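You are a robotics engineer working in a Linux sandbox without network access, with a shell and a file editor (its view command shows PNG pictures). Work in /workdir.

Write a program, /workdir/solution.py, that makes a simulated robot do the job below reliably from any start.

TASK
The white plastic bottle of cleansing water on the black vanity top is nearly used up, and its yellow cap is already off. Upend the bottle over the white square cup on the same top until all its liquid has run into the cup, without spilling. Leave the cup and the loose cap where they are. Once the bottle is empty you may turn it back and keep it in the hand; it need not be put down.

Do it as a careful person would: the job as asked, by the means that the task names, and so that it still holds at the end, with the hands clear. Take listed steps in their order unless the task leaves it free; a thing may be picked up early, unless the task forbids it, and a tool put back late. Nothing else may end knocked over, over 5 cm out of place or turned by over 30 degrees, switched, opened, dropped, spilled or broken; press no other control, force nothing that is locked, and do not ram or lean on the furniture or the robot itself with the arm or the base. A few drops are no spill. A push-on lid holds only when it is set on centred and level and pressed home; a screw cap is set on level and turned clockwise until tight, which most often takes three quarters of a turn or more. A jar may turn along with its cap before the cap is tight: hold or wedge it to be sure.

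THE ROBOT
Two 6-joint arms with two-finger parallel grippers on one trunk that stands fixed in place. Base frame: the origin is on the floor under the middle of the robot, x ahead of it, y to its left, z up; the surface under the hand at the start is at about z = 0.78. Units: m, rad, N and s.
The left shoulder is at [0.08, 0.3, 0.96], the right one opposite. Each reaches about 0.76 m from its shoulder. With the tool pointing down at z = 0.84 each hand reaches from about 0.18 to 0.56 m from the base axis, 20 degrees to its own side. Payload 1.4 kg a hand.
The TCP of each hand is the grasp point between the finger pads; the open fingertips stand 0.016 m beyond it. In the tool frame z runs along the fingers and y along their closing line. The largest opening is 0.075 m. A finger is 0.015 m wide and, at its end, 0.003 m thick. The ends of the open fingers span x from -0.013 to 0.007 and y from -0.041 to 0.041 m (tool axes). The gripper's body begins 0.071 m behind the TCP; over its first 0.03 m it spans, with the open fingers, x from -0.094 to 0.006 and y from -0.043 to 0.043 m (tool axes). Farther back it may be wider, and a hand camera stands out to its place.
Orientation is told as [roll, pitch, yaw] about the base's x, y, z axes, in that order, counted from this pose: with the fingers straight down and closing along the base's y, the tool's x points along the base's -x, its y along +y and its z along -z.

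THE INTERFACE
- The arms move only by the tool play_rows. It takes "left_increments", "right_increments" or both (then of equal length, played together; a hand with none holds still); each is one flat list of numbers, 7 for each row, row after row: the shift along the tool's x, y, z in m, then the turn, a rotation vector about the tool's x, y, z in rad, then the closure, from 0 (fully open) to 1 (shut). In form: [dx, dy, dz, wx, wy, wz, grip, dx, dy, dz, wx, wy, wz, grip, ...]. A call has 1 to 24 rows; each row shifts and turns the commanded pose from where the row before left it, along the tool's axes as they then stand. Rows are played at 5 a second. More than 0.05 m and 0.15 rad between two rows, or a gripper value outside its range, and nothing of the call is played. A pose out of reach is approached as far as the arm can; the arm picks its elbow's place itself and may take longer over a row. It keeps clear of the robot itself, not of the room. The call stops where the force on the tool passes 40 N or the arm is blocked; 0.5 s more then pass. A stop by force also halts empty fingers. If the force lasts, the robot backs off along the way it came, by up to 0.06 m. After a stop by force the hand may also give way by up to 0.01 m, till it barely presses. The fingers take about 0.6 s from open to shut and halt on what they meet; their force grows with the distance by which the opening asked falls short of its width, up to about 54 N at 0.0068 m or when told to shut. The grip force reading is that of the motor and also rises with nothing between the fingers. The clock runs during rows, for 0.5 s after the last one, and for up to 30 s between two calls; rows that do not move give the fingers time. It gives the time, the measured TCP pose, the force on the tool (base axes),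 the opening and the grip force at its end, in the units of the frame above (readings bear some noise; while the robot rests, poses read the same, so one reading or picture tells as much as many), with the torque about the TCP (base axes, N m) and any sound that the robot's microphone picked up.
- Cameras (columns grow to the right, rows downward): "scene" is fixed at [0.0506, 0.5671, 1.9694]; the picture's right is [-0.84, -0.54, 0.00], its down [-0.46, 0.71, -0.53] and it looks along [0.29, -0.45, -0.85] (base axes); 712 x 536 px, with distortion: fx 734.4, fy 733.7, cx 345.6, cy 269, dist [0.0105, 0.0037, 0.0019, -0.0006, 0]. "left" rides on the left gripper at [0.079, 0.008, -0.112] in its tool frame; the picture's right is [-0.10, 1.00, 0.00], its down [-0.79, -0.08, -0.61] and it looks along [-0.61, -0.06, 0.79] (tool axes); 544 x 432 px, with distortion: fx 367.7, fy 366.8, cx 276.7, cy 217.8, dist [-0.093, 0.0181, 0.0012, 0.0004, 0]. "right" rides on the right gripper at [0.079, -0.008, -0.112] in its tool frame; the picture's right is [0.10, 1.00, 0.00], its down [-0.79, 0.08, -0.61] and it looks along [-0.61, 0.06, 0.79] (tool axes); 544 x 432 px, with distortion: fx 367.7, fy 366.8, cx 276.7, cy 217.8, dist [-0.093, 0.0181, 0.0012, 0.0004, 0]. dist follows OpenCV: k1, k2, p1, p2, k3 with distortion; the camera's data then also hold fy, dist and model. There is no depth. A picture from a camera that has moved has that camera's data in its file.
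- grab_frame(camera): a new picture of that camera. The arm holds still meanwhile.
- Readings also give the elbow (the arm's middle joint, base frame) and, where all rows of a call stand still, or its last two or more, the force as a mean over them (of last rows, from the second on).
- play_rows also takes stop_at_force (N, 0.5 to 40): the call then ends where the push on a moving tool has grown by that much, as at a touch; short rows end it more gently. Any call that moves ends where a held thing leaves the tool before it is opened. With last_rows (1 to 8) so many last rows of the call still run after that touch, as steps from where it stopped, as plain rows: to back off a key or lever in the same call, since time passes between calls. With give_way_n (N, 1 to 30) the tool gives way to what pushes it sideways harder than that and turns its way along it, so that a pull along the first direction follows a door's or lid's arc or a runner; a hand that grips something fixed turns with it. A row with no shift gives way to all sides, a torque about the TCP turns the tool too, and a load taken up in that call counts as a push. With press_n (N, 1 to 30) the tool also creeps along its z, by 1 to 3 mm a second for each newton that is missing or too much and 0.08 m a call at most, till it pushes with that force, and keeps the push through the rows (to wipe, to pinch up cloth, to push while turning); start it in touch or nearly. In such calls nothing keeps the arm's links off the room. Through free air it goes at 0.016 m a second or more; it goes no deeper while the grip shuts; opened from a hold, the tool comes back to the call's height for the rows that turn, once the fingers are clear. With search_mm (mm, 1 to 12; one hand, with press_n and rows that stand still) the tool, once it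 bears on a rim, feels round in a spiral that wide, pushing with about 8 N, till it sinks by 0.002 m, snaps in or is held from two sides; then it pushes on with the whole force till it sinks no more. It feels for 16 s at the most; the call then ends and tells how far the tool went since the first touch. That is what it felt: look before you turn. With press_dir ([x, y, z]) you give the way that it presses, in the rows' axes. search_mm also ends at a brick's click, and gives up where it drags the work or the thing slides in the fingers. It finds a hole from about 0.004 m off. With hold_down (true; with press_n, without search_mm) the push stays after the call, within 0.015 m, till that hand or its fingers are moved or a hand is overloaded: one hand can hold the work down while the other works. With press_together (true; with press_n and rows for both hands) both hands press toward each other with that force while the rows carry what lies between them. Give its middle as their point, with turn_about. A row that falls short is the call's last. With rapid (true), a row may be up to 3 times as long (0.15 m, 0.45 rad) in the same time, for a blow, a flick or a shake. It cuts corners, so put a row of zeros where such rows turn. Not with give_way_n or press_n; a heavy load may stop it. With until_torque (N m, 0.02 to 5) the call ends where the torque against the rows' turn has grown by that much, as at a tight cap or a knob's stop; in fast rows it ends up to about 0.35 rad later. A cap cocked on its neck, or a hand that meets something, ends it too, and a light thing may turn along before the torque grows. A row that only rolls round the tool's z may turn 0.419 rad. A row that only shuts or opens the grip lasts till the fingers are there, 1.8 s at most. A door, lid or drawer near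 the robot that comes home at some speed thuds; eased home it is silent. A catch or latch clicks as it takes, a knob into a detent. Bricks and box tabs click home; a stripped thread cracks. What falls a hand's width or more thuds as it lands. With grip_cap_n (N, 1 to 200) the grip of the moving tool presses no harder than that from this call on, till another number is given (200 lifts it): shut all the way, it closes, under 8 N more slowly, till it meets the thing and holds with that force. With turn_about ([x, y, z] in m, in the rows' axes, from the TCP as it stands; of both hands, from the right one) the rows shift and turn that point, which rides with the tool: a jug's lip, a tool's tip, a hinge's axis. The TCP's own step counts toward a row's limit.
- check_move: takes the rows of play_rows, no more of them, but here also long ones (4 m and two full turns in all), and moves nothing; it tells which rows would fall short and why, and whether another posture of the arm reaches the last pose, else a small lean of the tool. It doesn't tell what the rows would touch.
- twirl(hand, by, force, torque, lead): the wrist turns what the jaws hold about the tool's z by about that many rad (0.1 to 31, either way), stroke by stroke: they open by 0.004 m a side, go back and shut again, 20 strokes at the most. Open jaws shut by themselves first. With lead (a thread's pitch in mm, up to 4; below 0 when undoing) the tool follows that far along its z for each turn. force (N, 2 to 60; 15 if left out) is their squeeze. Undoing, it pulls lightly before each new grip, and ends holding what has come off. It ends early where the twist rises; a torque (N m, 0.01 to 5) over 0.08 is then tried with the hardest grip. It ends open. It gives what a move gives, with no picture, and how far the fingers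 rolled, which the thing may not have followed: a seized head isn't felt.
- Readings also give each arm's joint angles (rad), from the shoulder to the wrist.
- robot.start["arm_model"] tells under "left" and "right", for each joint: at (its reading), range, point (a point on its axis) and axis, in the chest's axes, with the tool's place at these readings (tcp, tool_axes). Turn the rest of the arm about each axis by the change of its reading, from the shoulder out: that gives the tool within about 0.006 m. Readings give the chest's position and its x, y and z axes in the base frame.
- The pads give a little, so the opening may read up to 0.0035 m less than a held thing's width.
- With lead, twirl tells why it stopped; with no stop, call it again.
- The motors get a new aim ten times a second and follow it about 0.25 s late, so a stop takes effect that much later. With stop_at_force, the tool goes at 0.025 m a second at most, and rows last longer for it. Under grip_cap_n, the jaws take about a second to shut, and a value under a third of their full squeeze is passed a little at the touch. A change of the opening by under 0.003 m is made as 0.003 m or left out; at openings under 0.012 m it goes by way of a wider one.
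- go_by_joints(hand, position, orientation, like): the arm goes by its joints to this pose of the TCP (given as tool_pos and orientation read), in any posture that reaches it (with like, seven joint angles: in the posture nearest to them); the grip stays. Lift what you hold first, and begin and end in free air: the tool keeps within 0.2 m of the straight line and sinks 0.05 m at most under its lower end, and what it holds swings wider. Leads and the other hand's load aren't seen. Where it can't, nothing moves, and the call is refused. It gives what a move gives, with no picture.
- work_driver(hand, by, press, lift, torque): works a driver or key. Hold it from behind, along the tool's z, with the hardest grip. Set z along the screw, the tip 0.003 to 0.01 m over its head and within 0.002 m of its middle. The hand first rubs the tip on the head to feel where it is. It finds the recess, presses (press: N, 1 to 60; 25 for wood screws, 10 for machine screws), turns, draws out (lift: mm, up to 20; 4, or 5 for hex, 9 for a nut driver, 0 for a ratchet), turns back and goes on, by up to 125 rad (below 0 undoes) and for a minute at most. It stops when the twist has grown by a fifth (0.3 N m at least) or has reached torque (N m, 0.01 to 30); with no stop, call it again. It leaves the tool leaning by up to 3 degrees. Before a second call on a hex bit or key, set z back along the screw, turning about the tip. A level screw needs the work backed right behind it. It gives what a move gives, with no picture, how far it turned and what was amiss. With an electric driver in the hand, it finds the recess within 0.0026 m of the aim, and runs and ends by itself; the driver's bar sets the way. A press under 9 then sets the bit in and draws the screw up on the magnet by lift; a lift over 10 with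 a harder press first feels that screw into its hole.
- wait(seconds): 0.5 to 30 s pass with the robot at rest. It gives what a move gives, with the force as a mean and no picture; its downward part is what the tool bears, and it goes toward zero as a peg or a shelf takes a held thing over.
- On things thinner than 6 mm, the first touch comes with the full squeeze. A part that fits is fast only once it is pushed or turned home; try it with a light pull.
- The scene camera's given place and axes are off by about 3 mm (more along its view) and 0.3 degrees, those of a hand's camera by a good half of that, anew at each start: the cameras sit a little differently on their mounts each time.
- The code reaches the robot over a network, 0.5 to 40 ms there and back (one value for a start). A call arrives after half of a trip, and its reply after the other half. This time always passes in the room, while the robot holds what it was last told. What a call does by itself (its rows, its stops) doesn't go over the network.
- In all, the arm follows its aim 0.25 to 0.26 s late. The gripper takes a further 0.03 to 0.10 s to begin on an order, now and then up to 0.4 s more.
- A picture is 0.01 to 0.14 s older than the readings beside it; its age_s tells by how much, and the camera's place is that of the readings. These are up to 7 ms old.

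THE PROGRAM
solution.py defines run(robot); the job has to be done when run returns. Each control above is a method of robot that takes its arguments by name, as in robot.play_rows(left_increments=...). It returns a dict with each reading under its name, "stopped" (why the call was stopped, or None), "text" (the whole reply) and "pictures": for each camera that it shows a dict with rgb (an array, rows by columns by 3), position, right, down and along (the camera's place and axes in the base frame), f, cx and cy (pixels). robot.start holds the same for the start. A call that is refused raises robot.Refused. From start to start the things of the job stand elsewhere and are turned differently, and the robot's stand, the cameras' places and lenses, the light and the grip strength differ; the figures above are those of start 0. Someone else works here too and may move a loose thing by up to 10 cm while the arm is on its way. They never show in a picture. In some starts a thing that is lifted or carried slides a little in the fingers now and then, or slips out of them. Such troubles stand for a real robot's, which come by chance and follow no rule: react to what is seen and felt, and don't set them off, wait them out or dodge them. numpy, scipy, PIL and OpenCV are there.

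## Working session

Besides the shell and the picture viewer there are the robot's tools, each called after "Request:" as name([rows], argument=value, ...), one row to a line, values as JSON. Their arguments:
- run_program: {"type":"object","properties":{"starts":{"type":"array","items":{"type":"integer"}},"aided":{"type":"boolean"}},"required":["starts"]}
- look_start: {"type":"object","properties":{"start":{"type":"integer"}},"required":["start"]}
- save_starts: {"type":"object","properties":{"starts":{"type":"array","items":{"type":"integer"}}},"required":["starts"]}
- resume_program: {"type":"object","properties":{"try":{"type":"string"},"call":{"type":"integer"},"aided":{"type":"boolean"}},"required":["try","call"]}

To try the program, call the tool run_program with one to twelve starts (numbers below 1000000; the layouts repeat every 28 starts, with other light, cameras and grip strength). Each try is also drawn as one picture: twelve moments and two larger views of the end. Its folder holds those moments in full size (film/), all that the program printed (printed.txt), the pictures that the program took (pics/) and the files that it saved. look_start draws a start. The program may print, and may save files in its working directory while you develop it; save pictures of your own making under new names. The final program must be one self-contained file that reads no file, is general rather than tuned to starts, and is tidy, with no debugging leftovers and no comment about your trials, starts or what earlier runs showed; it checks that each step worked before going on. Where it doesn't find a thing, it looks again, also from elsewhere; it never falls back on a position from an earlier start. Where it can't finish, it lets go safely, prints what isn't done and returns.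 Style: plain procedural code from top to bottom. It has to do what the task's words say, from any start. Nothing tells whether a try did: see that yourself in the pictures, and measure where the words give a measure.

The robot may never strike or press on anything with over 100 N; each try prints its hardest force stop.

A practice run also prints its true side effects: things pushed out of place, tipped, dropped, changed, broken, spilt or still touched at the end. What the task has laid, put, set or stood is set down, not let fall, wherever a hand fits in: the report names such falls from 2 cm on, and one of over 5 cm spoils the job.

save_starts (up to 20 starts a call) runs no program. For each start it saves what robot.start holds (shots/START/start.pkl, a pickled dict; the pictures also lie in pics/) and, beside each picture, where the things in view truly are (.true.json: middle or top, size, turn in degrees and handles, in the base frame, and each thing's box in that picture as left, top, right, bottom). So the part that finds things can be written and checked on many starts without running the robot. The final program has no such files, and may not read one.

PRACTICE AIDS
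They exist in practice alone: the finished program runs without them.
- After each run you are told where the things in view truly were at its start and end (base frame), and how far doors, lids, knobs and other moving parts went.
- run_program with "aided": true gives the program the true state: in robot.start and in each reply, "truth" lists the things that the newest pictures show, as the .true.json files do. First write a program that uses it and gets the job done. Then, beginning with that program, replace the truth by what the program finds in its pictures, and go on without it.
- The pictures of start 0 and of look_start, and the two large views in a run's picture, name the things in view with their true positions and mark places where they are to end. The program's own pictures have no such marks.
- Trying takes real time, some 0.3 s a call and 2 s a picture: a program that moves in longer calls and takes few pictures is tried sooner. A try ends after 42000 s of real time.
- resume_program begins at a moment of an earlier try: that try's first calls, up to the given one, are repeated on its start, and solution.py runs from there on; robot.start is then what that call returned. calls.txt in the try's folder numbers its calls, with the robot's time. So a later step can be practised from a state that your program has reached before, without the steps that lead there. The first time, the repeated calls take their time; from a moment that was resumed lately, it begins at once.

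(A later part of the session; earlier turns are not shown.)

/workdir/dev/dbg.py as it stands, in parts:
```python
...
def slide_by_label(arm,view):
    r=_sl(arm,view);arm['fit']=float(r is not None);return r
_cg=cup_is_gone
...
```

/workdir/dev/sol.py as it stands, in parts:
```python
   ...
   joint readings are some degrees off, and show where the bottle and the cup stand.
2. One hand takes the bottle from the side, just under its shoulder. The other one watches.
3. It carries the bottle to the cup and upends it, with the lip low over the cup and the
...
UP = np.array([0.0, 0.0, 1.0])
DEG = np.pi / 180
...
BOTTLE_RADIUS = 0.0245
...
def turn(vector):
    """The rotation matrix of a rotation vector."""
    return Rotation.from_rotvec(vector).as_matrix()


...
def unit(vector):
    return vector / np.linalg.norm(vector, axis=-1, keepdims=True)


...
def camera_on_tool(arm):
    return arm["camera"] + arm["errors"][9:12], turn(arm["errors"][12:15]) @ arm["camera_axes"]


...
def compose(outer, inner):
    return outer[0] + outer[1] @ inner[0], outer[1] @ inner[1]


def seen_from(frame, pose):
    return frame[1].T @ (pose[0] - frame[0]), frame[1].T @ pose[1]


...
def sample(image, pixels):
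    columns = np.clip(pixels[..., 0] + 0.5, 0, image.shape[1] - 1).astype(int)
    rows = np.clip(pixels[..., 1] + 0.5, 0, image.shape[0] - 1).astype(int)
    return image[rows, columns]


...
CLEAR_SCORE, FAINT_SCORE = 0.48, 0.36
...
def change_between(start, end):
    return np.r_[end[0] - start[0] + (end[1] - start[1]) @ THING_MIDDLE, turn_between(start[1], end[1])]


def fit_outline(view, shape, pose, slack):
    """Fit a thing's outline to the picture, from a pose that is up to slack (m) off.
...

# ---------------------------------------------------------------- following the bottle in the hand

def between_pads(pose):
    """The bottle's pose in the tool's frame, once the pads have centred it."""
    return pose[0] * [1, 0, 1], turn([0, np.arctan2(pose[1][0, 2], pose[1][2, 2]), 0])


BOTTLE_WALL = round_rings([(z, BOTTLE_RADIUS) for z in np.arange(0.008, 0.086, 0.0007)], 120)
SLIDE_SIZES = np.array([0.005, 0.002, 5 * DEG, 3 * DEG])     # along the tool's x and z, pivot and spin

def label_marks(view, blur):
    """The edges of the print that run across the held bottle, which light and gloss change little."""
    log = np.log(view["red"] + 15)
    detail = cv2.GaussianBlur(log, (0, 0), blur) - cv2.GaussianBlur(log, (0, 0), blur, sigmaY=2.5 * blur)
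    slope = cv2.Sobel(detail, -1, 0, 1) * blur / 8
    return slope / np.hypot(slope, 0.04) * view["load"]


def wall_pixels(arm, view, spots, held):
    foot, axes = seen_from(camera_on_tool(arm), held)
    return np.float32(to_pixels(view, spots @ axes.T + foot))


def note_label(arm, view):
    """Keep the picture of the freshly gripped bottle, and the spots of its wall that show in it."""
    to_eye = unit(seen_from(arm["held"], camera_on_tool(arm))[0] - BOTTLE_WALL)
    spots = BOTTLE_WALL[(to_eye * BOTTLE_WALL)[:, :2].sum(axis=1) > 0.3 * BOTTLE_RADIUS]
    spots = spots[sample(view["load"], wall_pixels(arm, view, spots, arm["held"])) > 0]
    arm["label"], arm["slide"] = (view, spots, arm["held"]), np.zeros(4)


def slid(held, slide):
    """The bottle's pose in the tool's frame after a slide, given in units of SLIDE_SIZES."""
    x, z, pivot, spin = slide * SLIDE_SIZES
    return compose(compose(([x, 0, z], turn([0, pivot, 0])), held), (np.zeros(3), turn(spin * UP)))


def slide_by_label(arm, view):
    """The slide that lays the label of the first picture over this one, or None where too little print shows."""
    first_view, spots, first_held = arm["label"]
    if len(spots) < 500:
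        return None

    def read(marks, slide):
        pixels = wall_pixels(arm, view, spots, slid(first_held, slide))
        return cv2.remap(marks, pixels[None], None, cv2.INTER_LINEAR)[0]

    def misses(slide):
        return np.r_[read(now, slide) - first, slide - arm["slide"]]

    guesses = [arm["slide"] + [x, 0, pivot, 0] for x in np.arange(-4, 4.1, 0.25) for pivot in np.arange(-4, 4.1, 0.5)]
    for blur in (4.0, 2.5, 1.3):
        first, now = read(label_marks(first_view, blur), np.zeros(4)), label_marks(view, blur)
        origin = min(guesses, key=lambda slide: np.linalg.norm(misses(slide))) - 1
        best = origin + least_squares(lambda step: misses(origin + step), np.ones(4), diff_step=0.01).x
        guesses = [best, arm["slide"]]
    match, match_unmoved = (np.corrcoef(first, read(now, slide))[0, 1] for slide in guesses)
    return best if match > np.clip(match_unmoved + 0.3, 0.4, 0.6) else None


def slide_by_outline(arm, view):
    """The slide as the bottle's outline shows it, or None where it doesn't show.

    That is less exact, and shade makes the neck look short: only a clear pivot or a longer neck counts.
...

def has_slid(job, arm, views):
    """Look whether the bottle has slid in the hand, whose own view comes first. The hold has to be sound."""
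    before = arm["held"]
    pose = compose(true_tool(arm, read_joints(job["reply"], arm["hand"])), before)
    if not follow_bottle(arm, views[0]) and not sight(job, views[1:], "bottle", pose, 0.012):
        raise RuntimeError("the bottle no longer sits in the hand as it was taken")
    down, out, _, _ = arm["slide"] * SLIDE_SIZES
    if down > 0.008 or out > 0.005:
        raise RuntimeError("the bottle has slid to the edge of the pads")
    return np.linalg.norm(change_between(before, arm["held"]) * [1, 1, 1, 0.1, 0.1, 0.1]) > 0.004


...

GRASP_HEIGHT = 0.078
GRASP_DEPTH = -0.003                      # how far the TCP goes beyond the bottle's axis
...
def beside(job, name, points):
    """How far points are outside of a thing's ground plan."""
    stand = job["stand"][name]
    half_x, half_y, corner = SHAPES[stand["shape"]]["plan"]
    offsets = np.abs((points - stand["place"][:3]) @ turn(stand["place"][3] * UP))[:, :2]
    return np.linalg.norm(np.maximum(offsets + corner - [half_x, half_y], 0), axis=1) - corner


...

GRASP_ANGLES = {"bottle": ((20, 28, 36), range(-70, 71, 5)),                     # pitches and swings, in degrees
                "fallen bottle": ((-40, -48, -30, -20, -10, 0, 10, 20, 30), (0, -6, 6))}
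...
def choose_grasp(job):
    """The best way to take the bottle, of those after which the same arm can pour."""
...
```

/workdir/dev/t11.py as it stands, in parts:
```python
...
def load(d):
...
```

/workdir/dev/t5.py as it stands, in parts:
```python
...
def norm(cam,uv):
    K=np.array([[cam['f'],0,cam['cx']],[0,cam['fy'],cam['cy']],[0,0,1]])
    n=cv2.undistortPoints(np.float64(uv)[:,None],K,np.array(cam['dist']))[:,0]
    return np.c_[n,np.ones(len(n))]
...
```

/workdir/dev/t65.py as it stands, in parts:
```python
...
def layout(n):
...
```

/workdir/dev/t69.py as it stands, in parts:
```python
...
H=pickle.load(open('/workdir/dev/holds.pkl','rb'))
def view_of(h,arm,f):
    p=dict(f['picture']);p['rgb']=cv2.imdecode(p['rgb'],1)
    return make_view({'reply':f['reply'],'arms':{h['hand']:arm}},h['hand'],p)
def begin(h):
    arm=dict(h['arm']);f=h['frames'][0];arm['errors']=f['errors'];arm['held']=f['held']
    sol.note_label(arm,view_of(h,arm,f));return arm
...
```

```bash
cd /workdir && cat > dev/v1.py <<'E'
def slide_by_label(arm, view):
    """The slide that lays the label of the first picture over this one, or None where too little print shows."""
    first_view, spots, first_held = arm["label"]
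    if len(spots) < 500:
        return None

    def read(marks, slide):
        pixels = wall_pixels(arm, view, spots, slid(first_held, slide))
        return cv2.remap(marks, pixels[None], None, cv2.INTER_LINEAR)[0]

    def misses(slide):
        return np.r_[read(now, slide) - first, slide - arm["slide"]]

    def cost(slide):
        return np.linalg.norm(misses(slide))

    def refined(slide):
        return slide - 1 + least_squares(lambda step: misses(slide - 1 + step), np.ones(4), diff_step=0.01, max_nfev=12).x

    rows = [[arm["slide"] + [x, 0, pivot, 0] for x in np.arange(-4, 4.1, 0.25)] for pivot in range(-3, 4)]
    for blur in (4.0, 2.5, 1.3):
        first, now = read(label_marks(first_view, blur), np.zeros(4)), label_marks(view, blur)
        rows = [[refined(min(row, key=cost)), row[len(row) // 2]] for row in rows] if 0 else [[refined(min(row, key=cost))] for row in rows]
    best = min([row[0] for row in rows] + [refined(arm["slide"])], key=cost)
    match, match_unmoved = (np.corrcoef(first, read(now, slide))[0, 1] for slide in (best, arm["slide"]))
    arm["note"]=f"{match:.2f} {match_unmoved:.2f}"
    return best if match > np.clip(match_unmoved + 0.3, 0.4, 0.6) else None
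E
cat > dev/v2.py <<'E'
def slide_by_label(arm, view):
    """The slide that lays the label of the first picture over this one, or None where too little print shows."""
    first_view, spots, first_held = arm["label"]
    if len(spots) < 500:
        return None

    def read(marks, slide):
        pixels = wall_pixels(arm, view, spots, slid(first_held, slide))
        return cv2.remap(marks, pixels[None], None, cv2.INTER_LINEAR)[0]

    def misses(slide):
        return np.r_[read(now, slide) - first, slide - arm["slide"]]

    def cost(slide):
        return np.linalg.norm(misses(slide))

    def refined(slide):
        return slide - 1 + least_squares(lambda step: misses(slide - 1 + step), np.ones(4), diff_step=0.01, max_nfev=12).x

    rows = [[arm["slide"] + [x, 0, pivot, 0] for x in np.arange(-4, 4.1, 0.2)] for pivot in range(-3, 4)]
    for blur in (2.5, 1.3):
        first, now = read(label_marks(first_view, blur), np.zeros(4)), label_marks(view, blur)
        rows = [[refined(min(row, key=cost))] for row in rows]
    best = min([row[0] for row in rows] + [refined(arm["slide"])], key=cost)
    match, match_unmoved = (np.corrcoef(first, read(now, slide))[0, 1] for slide in (best, arm["slide"]))
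    arm["note"]=f"{match:.2f} {match_unmoved:.2f}"
    return best if match > np.clip(match_unmoved + 0.3, 0.4, 0.6) else None
E
export OMP_NUM_THREADS=1 OPENBLAS_NUM_THREADS=1; for v in v1 v2; do echo $v; time python dev/t69.py dev/$v.py $(seq 57 74) 40 41 42; done
```

```text
v1
frames 291 unseen 9 tilt err >3,5,8,12: [np.int64(8), np.int64(4), np.int64(1), np.int64(0)] rms 1.23 centre>8,12 [np.int64(28), np.int64(19)] t 0.33
61 040_start35 149:-0U 154:3U
67 041_start127 94:7
69 041_start35 85:9U
70 041_start35 219:-1U
72 041_start63 89:-6U 94:5U 97:5U 100:-6U 105:-4U
v2
frames 291 unseen 11 tilt err >3,5,8,12: [np.int64(18), np.int64(14), np.int64(4), np.int64(0)] rms 1.94 centre>8,12 [np.int64(39), np.int64(19)] t 0.24
58 040_start127 72:-9 75:-7 78:-8 81:-8 84:-7 87:-7 89:-6
61 040_start35 149:-0U 154:3U
69 041_start35 76:-9 79:-10 85:7U 88:7U 91:-11U
70 041_start35 219:-1U
72 041_start63 89:-6U 94:5U 97:5U 100:-6U 105:-4U
real	0m50.892s
user	1m38.366s
sys	0m1.174s

real	0m38.613s
user	1m14.230s
sys	0m0.986s
```

```bash
cd /workdir && export OMP_NUM_THREADS=1 OPENBLAS_NUM_THREADS=1; python dev/t69.py dev/v1.py 67 61 69 | cut -c1-130; python dev/t69.py dev/v1.py 72| cut -c1-130
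```

```text
frames 46 unseen 3 tilt err >3,5,8,12: [np.int64(3), np.int64(2), np.int64(1), np.int64(0)] rms 1.96 centre>8,12 [np.int64(14), np
67 041_start127 94:7
61 040_start35 149:-0U 154:3U
69 041_start35 85:9U
42 True [ 0.  -0.   0.1  0.5] -0.4 [ 2.5  0.1 -0.4] 1 0.87 0.87
47 True [ 0.5 -0.6 -0.2 -2.8] 0.6 [ 2.9  4.6 -0.4] 61 0.84 0.68
51 True [ 0.9 -0.5 -2.1 -6.5] 1.4 [ 2.   3.9 -0.8] 60 0.84 -0.20
54 True [ 0.8 -1.3 -3.4 -6.2] -0.2 [ 1.8  3.8 -0.7] 67 0.83 0.81
57 True [ 0.9 -1.4 -3.5 -6.6] 0.1 [ 1.5  4.  -0.7] 73 0.83 0.83
60 True [ 0.9 -1.1 -3.  -6. ] 0.9 [ 1.4  4.3 -0.2] 79 0.82 0.82
63 True [ 0.8 -1.4 -3.6 -6.1] 0.1 [ 1.1  2.8 -0.7] 85 0.78 0.77
66 True [ 0.9 -1.3 -3.2 -6.4] -0.0 [ 1.1  0.5 -0.5] 120 0.84 0.83
69 True [ 0.9 -1.  -2.9 -6.9] 0.3 [0.8 0.9 0.1] 125 0.87 0.87
72 True [-1.5 -1.5 -2.3 -8. ] 0.3 [0.4 0.4 1.4] 131 0.89 -0.06
75 True [-1.5 -1.2 -2.  -8.2] 0.2 [0.9 0.8 0.5] 136 0.89 0.88
78 True [-1.5 -1.2 -2.  -8.2] 0.4 [-0.2  0.7  0.7] 141 0.89 0.89
81 True [-1.5 -1.3 -2.1 -8.2] -0.1 [ 0.1  0.1 -0.2] 146 0.89 0.89
84 True [-1.5 -1.3 -2.1 -8.2] -0.1 [ 0.1  0.1 -0.2] 146 0.89 0.89
87 True [-1.9 -0.9  0.8 -7.7] 0.3 [ 1.5  1.5 -0.6] 63 0.81 -0.31
90 True [ 0.3 -0.   0.5 -6.6] -1.5 [ 0.5 -0.5 -0.9] 2 0.79 -0.10
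94 True [-4.1  1.  -7.9 -5.8] 6.9 [ 5.3 -1.7  4.1] 0 0.73 0.74
105 True [0. 0. 0. 0.] -1.2 [ 5.8 -1.2 26.4] 2 0.17 0.02
112 True [0. 0. 0. 0.] 2.7 [22.7 23.8 13.3] 65 0.19 0.03
116 True [0. 0. 0. 0.] 2.5 [19.1 23.9 11.2] 65 0.18 -0.01
119 True [0. 0. 0. 0.] 2.7 [16.7 25.5  7.5] 71 0.17 -0.03
122 True [ 0.   0.  -7.8  0. ] 0.9 [12.3 27.8  6.4] 74 0.11 0.03
125 True [ 0.   0.  -7.8  0. ] 0.6 [10.7 29.9  3.2] 80 0.21 0.06
128 True [ 0.   0.  -7.8  0. ] 0.4 [ 7.7 31.2  0.9] 85 0.15 0.05
131 True [ 0.   0.  -7.8  0. ] 0.3 [ 13.   24.7 -16.6] 121 0.16 0.05
134 True [ 0.   0.  -7.8  0. ] 0.2 [ 15.   23.5 -17.5] 125 0.13 -0.04
137 True [ 0.   0.  -7.8  0. ] 0.4 [ 17.6  20.9 -17.8] 128 0.17 0.02
140 True [ 0.   0.  -7.8  0. ] 0.4 [ 17.7  20.9 -18.9] 128 0.19 0.02
143 True [  0.    0.  -11.9   0. ] 0.1 [18.2 21.  14.1] 60 0.14 -0.02
149 False [  0.    0.  -11.9   0. ] -0.4 [ 4.8 -3.3 28.3] 1 0.18 -0.01
154 False [  0.    0.  -11.9   0. ] 3.5 [ 4.6 -2.4 26.7] 0 0.11 0.04
43 True [ 0. -0. -0. -0.] 0.0 [3.5 0.1 0.6] 1 0.83 0.83
50 True [ 1.6  0.8 -4.7 -1.4] -0.2 [5.9 0.2 3.9] 62 0.80 0.00
57 True [ 1.6  0.9 -4.5 -1.3] -0.6 [ 7.  -0.7  3.6] 63 0.64 0.61
61 True [ 1.5  0.7 -4.7 -1.3] 0.2 [ 1.7 -0.6  1.7] 62 0.63 0.63
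64 True [ 1.4  0.8 -4.7 -0.8] 0.4 [ 0.3 -1.6  0.1] 68 0.65 0.65
67 True [ 1.6  0.7 -4.5 -1.1] -0.2 [ 0.4 -1.5  0.3] 76 0.65 0.64
70 True [ 1.6  0.3 -5.1 -1.2] -0.6 [ 0.8 -1.3  1.2] 82 0.62 0.62
73 True [ 1.6  0.3 -5.1 -1.2] -0.1 [ 1.6 -1.4  1.7] 88 0.59 0.59
76 True [ 1.1  1.  -9.9 -1.3] -0.8 [1.6 2.5 0.8] 118 0.58 -0.11
79 True [ -2.3   3.  -12.8   0.1] -1.1 [4.6 2.1 3.2] 131 0.62 0.04
82 True [ -2.7   4.4 -11.4   1.2] -0.1 [5.  0.9 3.9] 131 0.63 0.63
85 False [ -2.7   4.4 -11.4   1.2] 8.9 [ 1.9 -3.8  6.4] 49 0.06 0.06
88 True [ -2.7   4.4 -23.6   1.2] 2.3 [ 3.9 -3.1  5.7] 49 0.08 0.04
91 True [ -1.9   7.5 -27.8  -1.4] 0.4 [-1.5 -1.1 -0.2] 12 0.47 0.09
94 True [ -1.9   7.5 -27.8  -1.4] -0.6 [-0.6 -1.6  1.4] 2 0.52 0.52
frames 5 unseen 5 tilt err >3,5,8,12: [np.int64(5), np.int64(2), np.int64(0), np.int64(0)] rms 5.13 centre>8,12 [np.int64(5), np.i
72 041_start63 89:-6U 94:5U 97:5U 100:-6U 105:-4U
89 False [0. 0. 0. 0.] -5.9 [ 2.5  0.1 26.3] 6 0.07 0.03
94 False [0. 0. 0. 0.] 4.7 [24.  16.5 15.8] 60 0.07 0.02
97 False [0. 0. 0. 0.] 4.7 [24.  16.5 15.8] 60 0.08 0.03
100 False [0. 0. 0. 0.] -5.8 [ 1.2 -0.9 25.1] 6 0.06 -0.01
105 False [0. 0. 0. 0.] -4.3 [ 2.7 -0.8 22.7] 7 0.05 -0.05
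```

```bash
cd /workdir && cat > dev/v3.py <<'E'
def slide_by_label(arm, view):
    """The slide that lays the label of the first picture over this one, or None where too little print shows."""
    first_view, spots, first_held = arm["label"]
    arm["note"]=(0,0,len(spots),0)
    if len(spots) < 500:
        return None

    def read(marks, slide):
        pixels = wall_pixels(arm, view, spots, slid(first_held, slide))
        return cv2.remap(marks, pixels[None], None, cv2.INTER_LINEAR)[0]

    def misses(slide):
        return np.r_[read(now, slide) - first, 1.5 * (slide - arm["slide"])]

    def cost(slide):
        return np.linalg.norm(misses(slide))

    def refined(slide):
        return slide - 1 + least_squares(lambda step: misses(slide - 1 + step), np.ones(4), diff_step=0.01, max_nfev=12).x

    rows = [[arm["slide"] + [x, 0, pivot, 0] for x in np.arange(-5, 8, 0.25)] for pivot in range(-3, 4)]
    for blur in (4.0, 2.5, 1.3):
        first, now = read(label_marks(first_view, blur), np.zeros(4)), label_marks(view, blur)
        rows = [[refined(min(row, key=cost))] for row in rows]
    best = min([row[0] for row in rows] + [refined(arm["slide"])], key=cost)
    match, match_unmoved = (np.corrcoef(first, read(now, slide))[0, 1] for slide in (best, arm["slide"]))
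    arm["note"]=(round(match,2),round(match_unmoved,2),len(spots),round(first@first))
    return best if match > np.clip(match_unmoved + 0.3, 0.4, 0.6) else None
def slide_by_outline(arm,view):return None
E
export OMP_NUM_THREADS=1 OPENBLAS_NUM_THREADS=1; time python dev/t69.py dev/v3.py | cut -c1-200; python - <<'E'
import pickle,numpy as np
R=pickle.load(open('/workdir/dev/t69.pkl','rb'))
m=np.array([r[7][0] for o in R for r in o]);print(np.histogram(m,[0,.2,.3,.4,.5,.6,.7,.8,1])[0])
for i,o in enumerate(R):
    b=[r for r in o if r[7][0]<.55 or np.linalg.norm(r[4])>12]
    if b:print(i,o[0][7][2:],' '.join(f"{r[0]}:{r[7][0]}/{r[7][1]}{'' if r[1] else 'U'}/{np.linalg.norm(r[4]):.0f}" for r in b))
E
```

```text
frames 1203 unseen 138 tilt err >3,5,8,12: [np.int64(5), np.int64(4), np.int64(2), np.int64(0)] rms 0.83 centre>8,12 [np.int64(22), np.int64(1)] t 0.34
1 013_start7 52:-0U 55:-0U 58:-0U 61:1U 64:0U 67:1U 70:0U 76:0U 88:-0U 91:0U 94:1U 97:-0U 100:-0U
5 014_start36 42:0U 47:0U 51:1U 54:0U 57:1U 60:0U 63:0U 66:1U 69:0U 72:1U 75:1U 78:1U 81:0U 84:0U 87:1U 90:-0U 93:0U 96:0U 99:0U 102:0U 105:0U
14 018_start36 40:-0U 47:0U 51:1U 54:1U 57:0U 60:1U 63:0U 66:0U 69:1U 72:1U 75:0U 78:0U 81:0U 84:0U 87:-0U 90:0U 93:1U 96:0U 99:1U 102:-0U 105:-0U
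19 019_start36 41:-0U 45:0U 49:0U 52:1U 55:0U 58:0U 61:1U 64:1U 67:1U 70:1U 73:0U 76:0U 79:1U 82:-0U 85:1U 88:0U 91:0U 94:1U 97:-0U 100:-0U 103:-0U
23 020_start36 41:0U 46:1U 50:1U 53:0U 56:1U 59:1U 62:0U 65:1U 68:-0U 71:0U 74:-0U 77:0U 80:0U
41 034_start105 156:-2U 158:-2U
52 035_start120 43:-1U 49:1U 53:0U 56:1U 59:1U 62:1U 65:1U 68:0U 71:1U 74:0U 77:1U 80:0U 83:1U 86:1U 89:-0U 92:-1U 94:-1U
61 040_start35 105:7 119:-2U 125:-2U 128:-2U 131:-2U 134:-2U 137:-2U 140:-2U 149:3U
69 041_start35 73:-0U 85:9U 88:9U 94:-1U
70 041_start35 161:-2U 166:-2U 171:-2U 181:0U 193:0U 199:0U 208:1U 219:-1U
72 041_start63 89:-6U 97:-1U 100:3U
73 041_start63 179:-1U 182:-0U 185:0U 188:-1U 197:0U 200:-0U 202:0U
[ 26  43  24   6  49  57  98 900]
1 (3613, 59) 55:0.52/0.48U/3 64:0.5/0.45U/4 67:0.45/0.53U/4
5 (3685, 11) 42:0.31/0.31U/1 47:0.39/0.39U/5 51:0.26/0.28U/4 54:0.26/0.31U/4 57:0.23/0.29U/5 60:0.26/0.3U/5 63:0.28/0.31U/4 66:0.29/0.3U/3 69:0.27/0.29U/3 72:0.27/0.28U/3 75:0.31/0.32U/2 78:0.31/0.32U/3 81:0.3/0.3U/2 84:0.25/0.26U/3 87:0.26/0.26U/2 90:0.21/0.22U/2 93:0.27/0.28U/2 96:0.25/0.26U/2 99:0.28/0.29U/2 102:0.28/0.29U/2 105:0.29/0.3U/2
14 (4007, 12) 40:0.37/0.37U/3 47:0.31/0.33U/5 51:0.27/0.29U/4 54:0.26/0.22U/3 57:0.24/0.26U/4 60:0.25/0.24U/4 63:0.23/0.22U/3 66:0.26/0.25U/2 69:0.25/0.26U/2 72:0.18/0.19U/1 75:0.21/0.21U/1 78:0.23/0.22U/1 81:0.18/0.18U/1 84:0.14/0.14U/0 87:0.17/0.17U/1 90:0.16/0.16U/1 93:0.12/0.12U/1 96:0.15/0.15U/0 99:0.2/0.2U/1 102:0.16/0.16U/1 105:0.18/0.18U/1
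19 (3959, 8) 41:0.2/0.25U/3 45:0.25/0.25U/4 49:0.27/0.26U/3 52:0.24/0.24U/4 55:0.21/0.22U/4 58:0.22/0.19U/4 61:0.17/0.2U/4 64:0.21/0.2U/4 67:0.19/0.18U/1 70:0.16/0.13U/1 73:0.17/0.17U/2 76:0.14/0.12U/1 79:0.14/0.13U/2 82:0.16/0.11U/1 85:0.11/0.06U/0 88:0.1/0.08U/1 91:0.14/0.13U/1 94:0.15/0.16U/1 97:0.14/0.15U/1 100:0.16/0.15U/1 103:0.15/0.16U/1
23 (3942, 9) 41:0.31/0.32U/3 46:0.3/0.3U/3 50:0.29/0.29U/4 53:0.28/0.3U/4 56:0.27/0.27U/3 59:0.27/0.27U/4 62:0.31/0.3U/4 65:0.18/0.19U/1 68:0.2/0.21U/0 71:0.21/0.21U/1 74:0.24/0.23U/1 77:0.26/0.25U/1 80:0.21/0.21U/1
41 (3702, 420) 151:0.54/-0.17/1 156:0.52/0.52U/2 158:0.52/0.52U/2
52 (3941, 16) 43:0.47/0.45U/3 49:0.33/0.34U/5 53:0.37/0.41U/5 56:0.35/0.39U/5 59:0.36/0.38U/5 62:0.26/0.31U/5 65:0.31/0.34U/5 68:0.35/0.35U/1 71:0.35/0.35U/3 74:0.32/0.33U/3 77:0.32/0.33U/2 80:0.34/0.34U/1 83:0.32/0.32U/2 86:0.31/0.32U/2 89:0.31/0.34U/2 92:0.54/0.54U/1
61 (3933, 142) 105:0.52/0.02/4 125:0.53/0.53U/6 131:0.54/0.54U/7 134:0.52/0.5U/8 143:0.53/-0.04/6
69 (3866, 127) 85:0.09/0.05U/8 88:0.09/0.03U/7 91:0.47/0.01/2 94:0.51/0.51U/2
70 (3947, 157) 181:0.48/0.48U/3 193:0.49/0.52U/2
72 (3963, 81) 89:0.33/0.03U/26 94:0.43/0.02/12 100:0.52/0.41U/3
real	3m41.247s
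user	7m10.868s
sys	0m1.716s
```

```bash
cd /workdir && cat > dev/t71.py <<'E'
import sys;sys.path.insert(0,'/workdir/dev')
from t69 import *
np.set_printoptions(precision=1,suppress=True,linewidth=200)
U=SLIDE_SIZES*[1e3,1e3,1/DEG,1/DEG]
R=pickle.load(open('/workdir/dev/t69.pkl','rb'))
def two(i):
    cv2.setNumThreads(1)
    h=H[i];arm=begin(h);out=[]
    for f,r in zip(h['frames'][1:],R[i]):
        arm['errors']=f['errors'];arm['slide']=r[2]/U;fh=arm['label'][2];arm['held']=between_pads(slid(fh,arm['slide']));view=view_of(h,arm,f);cam=camera_on_tool(arm)
        fit=fit_outline({**view,"free":view["free"]+view["load"]},"bottle",seen_from(cam,arm["held"]),0.012)
        if fit is None:out.append([np.nan]*5);continue
        m=lambda step:np.r_[step/2,fit["rows"]@change_between(fit["pose"],seen_from(cam,slid(fh,arm["slide"]+step)))+fit["rest"]]
        out.append([fit['score'],fit['shown'],*(least_squares(m,np.zeros(4)).x*U)[:3]])
    return np.array(out)
for i,o in zip(range(57,65),Pool(2).map(two,range(57,65))):
    print(H[i]['run'],'score',np.round(np.nanpercentile(o[:,0],[0,50,100]),2).tolist(),'shown %.2f'%np.nanmedian(o[:,1]),'none',np.isnan(o[:,0]).sum(),'x',np.nanpercentile(o[:,2],[0,50,100]),'z',np.nanpercentile(o[:,3],[0,50,100]),'pivot',np.nanpercentile(o[:,4],[0,50,100]))
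E
export OMP_NUM_THREADS=1 OPENBLAS_NUM_THREADS=1; python dev/t71.py; grep -l "fallen" dev/t*.py; cat dev/t66.py
```

```text
040_start115 score [0.59, 0.87, 0.89] shown 0.48 none 0 x [-2.5 -0.9 -0.3] z [1.  1.8 3.1] pivot [-0.5  0.4  1.9]
040_start127 score [0.43, 0.86, 0.9] shown 0.49 none 0 x [-1.3  0.6  1.3] z [-0.9  1.6  7.9] pivot [-2.1  0.9  4.2]
040_start135 score [0.67, 0.83, 0.9] shown 0.48 none 0 x [-1.2  0.   0.2] z [1.  1.7 2.5] pivot [-0.9 -0.2  0.4]
040_start35 score [0.39, 0.5, 0.65] shown 0.51 none 0 x [-2.   3.6 10.8] z [ 2.4  8.4 11.3] pivot [-3.6 -0.7  3.6]
040_start35 score [0.35, 0.64, 0.75] shown 0.59 none 0 x [-3.6 -1.3  3.1] z [ 4.5  5.  10.6] pivot [2.  3.  5.3]
040_start37 score [0.64, 0.84, 0.94] shown 0.47 none 0 x [-2.4 -1.3 -0.4] z [1.1 2.  2.9] pivot [-1.6  0.   2.8]
040_start63 score [0.27, 0.66, 0.82] shown 0.52 none 0 x [-2.7 -1.7  0.1] z [ 1.4  5.6 11.2] pivot [-3.4  0.6  3.6]
040_start73 score [0.63, 0.82, 0.91] shown 0.48 none 0 x [-1.4 -0.8  8.2] z [0.9 3.2 8.1] pivot [-2.3  0.5  4.3]
dev/t50.py
dev/t51.py
dev/t52.py
dev/t65.py
import sys;sys.path.insert(0,'/workdir/dev')
from t65 import *
from multiprocessing import Pool
def one(a):
    n,h,p=a;sol.GRASP_HEIGHT=h;sol.GRASP_ANGLES['bottle']=((p,),range(-60,61,10))
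    job,b=layout(n);job['stand']['bottle']={'shape':'bottle','place':np.r_[b,.78,0]}
    try:g=choose_grasp(job)
    except RuntimeError:return None
    arm,held=g['arm'],g['held'];pl=cheapest_first(plan_pour(job,arm,held,w) for w in POUR_WAYS)[0]
    Q=[pour_posture(job,arm,held,s) for s in pl['stages']];T=np.array([tilt_of(arm,q,held) for q in Q])/DEG
    Z=[(lip_of(compose(true_tool(arm,q),held))[0][2]-.78-CUP_HEIGHT)*1e3 for q in Q]
    return T[-1],*np.interp([92,102,112],T,Z),clearance(job,arm,g['reach'])*1e3,g['cost']
if __name__=='__main__':
    np.set_printoptions(precision=0,suppress=True)
    for h,p in eval(sys.argv[1]):
        R=Pool(2).map(one,[(n,h,p) for n in range(28)]);bad=[n for n,r in enumerate(R) if r is None];R=np.array([r for r in R if r])
        print(h,p,'none:',bad,'tilt,lip92,lip102,lip112,room,cost min',R.min(0),'mean',R.mean(0),'max',R.max(0),flush=True)
```

```bash
cd /workdir && grep -n "following the bottle" src/*.py && python - <<'E'
import re,glob
p=[f for f in glob.glob('/workdir/src/p*.py') if 'following the bottle in the hand' in open(f).read()][0]
s=open(p).read()
a=s.index('SLIDE_SIZES = ');b=s.index('\n',a)
s=s[:a]+'SLIDE_SIZES = np.array([0.005, 0.002, 5 * DEG, 3 * DEG])     # down its axis, out of the fingers, pivot and spin'+s[b:]
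a=s.index('def note_label');b=s.index('def has_slid')
s=s[:a]+'''def note_label(arm, view):
    """Keep the picture of the freshly gripped bottle, the spots of its wall in it, and whether they bear print."""
    to_eye = unit(seen_from(arm["held"], camera_on_tool(arm))[0] - BOTTLE_WALL)
    spots = BOTTLE_WALL[(to_eye * BOTTLE_WALL)[:, :2].sum(axis=1) > 0.3 * BOTTLE_RADIUS]
    spots = spots[sample(view["load"], wall_pixels(arm, view, spots, arm["held"])) > 0]
    marks = sample(label_marks(view, 1.3), wall_pixels(arm, view, spots, arm["held"]))
    arm["label"], arm["printed"], arm["slide"] = (view, spots, arm["held"]), marks @ marks > 45, np.zeros(4)


def slid(held, slide):
    """The bottle's pose in the tool's frame after a slide, given in units of SLIDE_SIZES."""
    down, out, pivot, spin = slide * SLIDE_SIZES
    return compose(compose((np.zeros(3), turn([0, pivot, 0])), held), ([out, 0, -down], turn(spin * UP)))


def slide_by_label(arm, view):
    """The slide that lays the label of the first picture over this one, or None where none does.

    A slide down the axis and a pivot look much alike, so the search starts from several pivots.
    """
    first_view, spots, first_held = arm["label"]

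    def read(marks, slide):
        pixels = wall_pixels(arm, view, spots, slid(first_held, slide))
        return cv2.remap(marks, pixels[None], None, cv2.INTER_LINEAR)[0]

    def misses(slide):
        return np.r_[read(now, slide) - first, 1.5 * (slide - arm["slide"])]

    def refined(guesses):
        origin = min(guesses, key=lambda slide: np.linalg.norm(misses(slide))) - 1
        return origin + least_squares(lambda step: misses(origin + step), np.ones(4), diff_step=0.01, max_nfev=12).x

    def match(slide):
        marks = read(now, slide)
        return marks @ first / np.sqrt((marks @ marks + 1) * (first @ first))

    groups = [[arm["slide"] + [down, 0, pivot, 0] for down in np.arange(-5, 8, 0.25)] for pivot in range(-3, 4)]
    for blur in (4.0, 2.5, 1.3):
        first, now = read(label_marks(first_view, blur), np.zeros(4)), label_marks(view, blur)
        groups = [[refined(guesses)] for guesses in groups]
    best = max([refined([arm["slide"]])] + [guesses[0] for guesses in groups],
               key=lambda slide: match(slide) - 0.01 * np.linalg.norm(slide - arm["slide"]))
    return best if match(best) > 0.35 else None


def slide_by_outline(arm, view):
    """The slide as the bottle's outline shows it, or None. That is less exact, so small changes don't count."""
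    camera, first_held = camera_on_tool(arm), arm["label"][2]
    view = {**view, "free": view["free"] + view["load"]}
    fit, *others = [fit_outline(view, "bottle", seen_from(camera, slid(first_held, arm["slide"] + [down, 0, 0, 0])), 0.01)
                    for down in (0, -2.5, 2.5, 5)]
    for other in filter(None, others):
        if fit is None or other["score"] > fit["score"] + 0.1:
            fit = other
    if fit is None or fit["score"] < FAINT_SCORE:
        return None
    if fit["score"] < CLEAR_SCORE:
        return arm["slide"]

    def misses(step):
        seen = seen_from(camera, slid(first_held, arm["slide"] + step))
        return np.r_[step / 2, fit["rows"] @ change_between(fit["pose"], seen) + fit["rest"]]

    step = least_squares(misses, np.zeros(4)).x
    return arm["slide"] + step * (np.abs(step) > 1) * [1, 0, 1, 0]


def follow_bottle(arm, view):
    """Follow the held bottle, which may slide or turn between the pads. Tells whether the hand's view shows it."""
    slide = slide_by_label(arm, view) if arm["printed"] else slide_by_outline(arm, view)
    if slide is not None:
        arm["slide"], arm["held"] = slide, between_pads(slid(arm["label"][2], slide))
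    return slide is not None


'''+s[b:]
s=s.replace("if down > 0.008 or out > 0.005:","if down > 0.016 or out > 0.006:")
open(p,'w').write(s)
E
sed -i 's/^GRASP_HEIGHT = 0.078/GRASP_HEIGHT = 0.064/' src/p6_plan.py
sed -i 's/"bottle": ((20, 28, 36), range/"bottle": ((27, 33, 39), range/' src/p7_steps.py
sed -i 's/from the side, just under its shoulder\./from the side, round its middle./' src/p1_head.py
cat src/p*.py > dev/sol.py; diff <(cat src_v2/p*.py) dev/sol.py | grep -c '^[<>]'
echo 'def note_label(arm,view,_f=note_label):
    _f(arm,view);arm["printed"]=False' > dev/v4.py
export OMP_NUM_THREADS=1 OPENBLAS_NUM_THREADS=1; time python dev/t69.py | cut -c1-200; cp dev/t69.pkl dev/t69_new.pkl; echo outline only, low grasp; python dev/t69.py dev/v4.py $(seq 57 64) | cut -c1-200
```

```text
src/p5_find.py:119:# ---------------------------------------------------------------- following the bottle in the hand
66
frames 1203 unseen 3 tilt err >3,5,8,12: [np.int64(4), np.int64(2), np.int64(0), np.int64(0)] rms 0.73 centre>8,12 [np.int64(60), np.int64(14)] t 0.37
14 018_start36 40:-0U
19 019_start36 41:-0U
23 020_start36 41:0U
72 041_start63 94:5 97:5 100:-4 105:-6
outline only, low grasp
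frames 112 unseen 2 tilt err >3,5,8,12: [np.int64(6), np.int64(0), np.int64(0), np.int64(0)] rms 1.42 centre>8,12 [np.int64(22), np.int64(2)] t 0.28
61 040_start35 149:3U 154:2U
real	4m2.898s
user	7m42.001s
sys	0m3.382s
```

```bash
cd /workdir && python - <<'E'
import pickle,numpy as np
np.set_printoptions(precision=0,suppress=True,linewidth=200)
N=pickle.load(open('/workdir/dev/t69_new.pkl','rb'));B=pickle.load(open('/workdir/dev/t69_base.pkl','rb'))
for i,(o,b) in enumerate(zip(N,B)):
    e=[np.linalg.norm(r[4]) for r in o];f=[np.linalg.norm(r[4]) for r in b]
    if max(e)>8:print(i,'new',np.array(e),'base max %.0f'%max(f),'slide at worst',o[int(np.argmax(e))][2])
print([ (r[0],r[2].round(1).tolist()) for r in N[72]]);print([ (r[0],r[2].round(1).tolist()) for r in N[61][:3]])
print('max |down|,|out| in calm holds',np.array([np.abs([r[2] for r in o]).max(0)[:2] for o in N[:57]]).T)
E
```

```text
1 new [3. 9. 4. 3. 3. 4. 5. 4. 4. 4. 4. 5. 4. 4. 5. 5. 5. 7. 7.] base max 9 slide at worst [ 0.  0.  0. -0.]
5 new [1. 5. 4. 4. 5. 5. 4. 3. 3. 3. 8. 9. 8. 8. 8. 8. 9. 8. 9. 9. 9.] base max 5 slide at worst [-10.   0.   0.   0.]
14 new [ 3.  5.  4.  3.  4.  4.  3.  2.  2.  6.  6.  6.  6.  5.  6.  6.  5. 10. 11.  9.  9.] base max 5 slide at worst [10.  0.  0.  0.]
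18 new [5. 9. 4. 4. 4. 3. 3. 4. 5. 4. 5. 5. 5. 6. 5. 5. 6. 6. 6.] base max 9 slide at worst [-0.  0. -0.  0.]
19 new [ 3.  4.  3. 14. 14.  5.  4.  5.  2.  2. 10.  9. 10.  9.  9.  8.  8.  8.  9.  8.  8.] base max 4 slide at worst [11.  0.  0.  0.]
22 new [ 5. 10.  6.  4.  4.  4.  4.  4.  6.  6.  6.  6.  6.  5.  6.  6.  6.  7.  7.] base max 10 slide at worst [-0.  0. -0. -0.]
23 new [ 3.  3.  4. 13. 13.  3.  4.  1.  7.  8.  8.  7.  7.] base max 4 slide at worst [10.  0.  0.  0.]
25 new [4. 9. 4. 2. 2. 2. 4. 4. 4. 5. 6. 6.] base max 9 slide at worst [ 0. -0. -2. -1.]
32 new [5. 9. 4. 3. 4. 3. 3. 3. 3. 3. 3. 4. 4. 3.] base max 9 slide at worst [-0. -0. -0. -0.]
51 new [4. 9. 5. 4. 4. 4. 6. 5. 6. 6. 7. 6. 6. 6. 2. 2.] base max 9 slide at worst [ 0.  0.  0. -0.]
52 new [ 3.  5.  5. 16. 17.  4.  4.  8.  9. 15. 14. 12. 14. 14. 14. 13. 12.] base max 5 slide at worst [13.  0.  0.  0.]
60 new [5. 9. 9. 3. 3.] base max 9 slide at worst [10.  0. -3. -0.]
61 new [5. 9. 6. 5. 4. 6. 7. 5. 6. 7. 7. 7. 4. 4.] base max 35 slide at worst [29. -1. -2. -1.]
63 new [ 7. 11. 10.  5.  5.  5.  7.  6.  5.  6.  7.  7.  8.  5.  5.] base max 11 slide at worst [ 2. -0. -2.  0.]
64 new [4. 6. 6. 7. 7. 8. 7. 8. 5. 5. 4. 8. 8. 5. 7. 6.] base max 8 slide at worst [ 0. -2. -0. -7.]
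69 new [4. 7. 8. 2. 2. 2. 2. 3. 3. 6. 7. 9. 9. 2. 2.] base max 9 slide at worst [  5.   7. -27.  -1.]
72 new [ 3. 10. 10.  4.  6.] base max 33 slide at worst [ 26.   3.  -0. -10.]
73 new [5. 9. 5. 4. 4. 4. 5. 5. 5. 6. 5. 7. 7. 6. 3. 2.] base max 9 slide at worst [ 1. -1. -1.  5.]
74 new [ 5.  5.  4.  5.  5.  5.  6.  7.  8.  8.  7. 11. 11.  4.  6.  7.] base max 11 slide at worst [-0. -1. -2. -3.]
[(89, [28.1, 2.3, 4.1, -6.0]), (94, [26.3, 3.0, -0.2, -10.3]), (97, [26.7, 2.7, 0.8, -11.3]), (100, [27.0, 2.7, 1.6, -12.3]), (105, [24.1, 2.5, 1.6, -13.0])]
[(105, [26.1, -1.0, -2.0, -0.3]), (112, [28.8, -0.9, -2.2, -0.6]), (116, [28.0, -1.8, -3.5, -0.1])]
max |down|,|out| in calm holds [[ 0.  2.  0.  1.  0. 10.  0.  0.  0.  1.  0.  0.  3.  0. 10.  1.  0.  0.  0. 11.  0.  0.  0. 10.  0.  0.  0.  0.  0.  4.  0.  2.  3.  0.  0. 16.  0.  0.  2.  6. 13.  4.  0.  3.  0.  0.  0.  2.  0.
   0.  0.  3. 13.  3.  0.  0.  2.]
 [ 0.  0.  0.  2.  0.  0.  0.  0.  0.  1.  0.  1.  3.  0.  0.  4.  0.  0.  0.  0.  0.  0.  0.  0.  0.  0.  0.  1.  0.  0.  0.  0.  3.  0.  0.  5.  2.  0.  2.  2.  3.  1.  0.  2.  0.  0.  0.  1.  0.
   0.  0.  1.  0.  2.  0.  0.  3.]]
```

```bash
cd /workdir && cat dev/t65.py | head -30; cat > dev/t72.py <<'E'
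import sys;sys.path.insert(0,'/workdir/dev')
from t65 import *
from multiprocessing import Pool
def one(a):
    n,yaw,h=a;sol.GRASP_HEIGHT=h
    job,b=layout(n);c=np.r_[b+.075*np.array([np.cos(yaw*DEG),np.sin(yaw*DEG)]),.78,yaw*DEG]
    job['stand']['bottle']={'shape':'fallen bottle','place':c}
    if beside(job,'cup',c[None,:3])[0]<.075 or c[0]>job['rack'][0]-.06:return -1
    try:g=choose_grasp(job)
    except RuntimeError:return 0
    return 1
if __name__=='__main__':
    cases=[(n,y) for n in range(0,28,3) for y in range(15,360,60)]
    for h in (.078,.064):
        R=np.array(Pool(2).map(one,[(n,y,h) for n,y in cases],1));print(h,'ok',(R==1).sum(),'of',(R>=0).sum(),''.join('-.#'[r+1] for r in R),flush=True)
E
export OMP_NUM_THREADS=1 OPENBLAS_NUM_THREADS=1; time timeout 560 python dev/t72.py
```

```text
import sys,pickle,json,glob,collections;sys.path.insert(0,'/workdir/dev')
import numpy as np,sol
from sol import *
def layout(n):
    start=pickle.load(open(f'/workdir/shots/{n}/start.pkl','rb'));T={}
    for f in glob.glob(f'/workdir/shots/{n}/pics/*.true.json'):
        t=json.load(open(f));t=t.get('things',t) if isinstance(t,dict) else t
        T.update({x['name']:x for x in t})
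    job={'reply':start,'arms':{h:make_arm(start,h) for h in HANDS},'emptied':False}
    for a in job['arms'].values():a['q']=watch_posture(a)
    d=np.array(T['top vanity drawer']['centre'][:2]);job['rack']=d+[.222,.16]
    c=T['square cup'];job['stand']={'cup':{'shape':'cup','place':np.r_[c['centre'][:2],.78,c['yaw']*DEG]}}
    return job,np.array(T['micellar water bottle']['centre'][:2])
def why(job,arm,swing,pitch):
    stand=job['stand']['bottle'];foot,axes=resting(stand['shape'],stand['place']);middle=foot+axes@THING_MIDDLE
    bearing=np.arctan2(*(middle-arm['points'][0])[1::-1]);axes=axes@turn(swing*UP)
    tool=np.array([GRASP_DEPTH,0,GRASP_HEIGHT]),turn([0,pitch-np.pi/2,0])@FINGERS_DOWN;held=seen_from(tool,ORIGIN)
    eye=middle+turn((bearing+np.clip(swing,-.6,.6))*UP)@[-.29,0,.98-middle[2]];P=[look_posture(arm,eye,middle)]
    for b in [(foot-back*axes[:,0]+up*UP,axes) for back,up in((.075,.005),(.04,.002),(0,0))]+lift_poses((foot,axes)):P.append(solve_hold(arm,b,held,P[-1]))
    if P[-1] is None:return 'ik%d'%[p is None for p in P].index(True)
    r=[clearance(job,arm,[watch_posture(arm),*P[:2]],things=THINGS),clearance(job,arm,P[1:4]),clearance(job,arm,P[4:],held)]
    if min(r)<.003:return 'room%d'%np.argmin(r)
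    return 'OK' if any(plan_pour(job,arm,held,w) for w in POUR_WAYS) else 'nopour'
if __name__=='__main__':
    job,b=layout(23);print(job['rack'],b)
    job['stand']['bottle']={'shape':'fallen bottle','place':np.r_[.697,.057,.78,38*DEG]}
    for h,arm in job['arms'].items():
        for p in (-72,-64,-56,-48,-40,-30,-15,0,20):print(h,p,[why(job,arm,s*DEG,p*DEG) for s in(-30,-20,-10,0,10,20,30)])
0.078 ok 12 of 46 #--..###...#-....-......-#..#-#...##..-...#-...#---..-..--..
0.064 ok 12 of 46 #--..###...#-....-......-#..#-#...##..-...#-...#---..-..--..
real	0m24.642s
user	0m43.965s
sys	0m0.243s
```

```bash
cd /workdir && sed -i "s/    r=_sl(arm,view);arm\['fit'\]=float(r is not None);return r/    r=_sl(arm,view);arm['fit']=float(r is not None);return r/" dev/dbg.py && cat dev/sol.py dev/dbg.py > solution.py && python -c "import ast;ast.parse(open('solution.py').read())"
```

```text
(no output)
```

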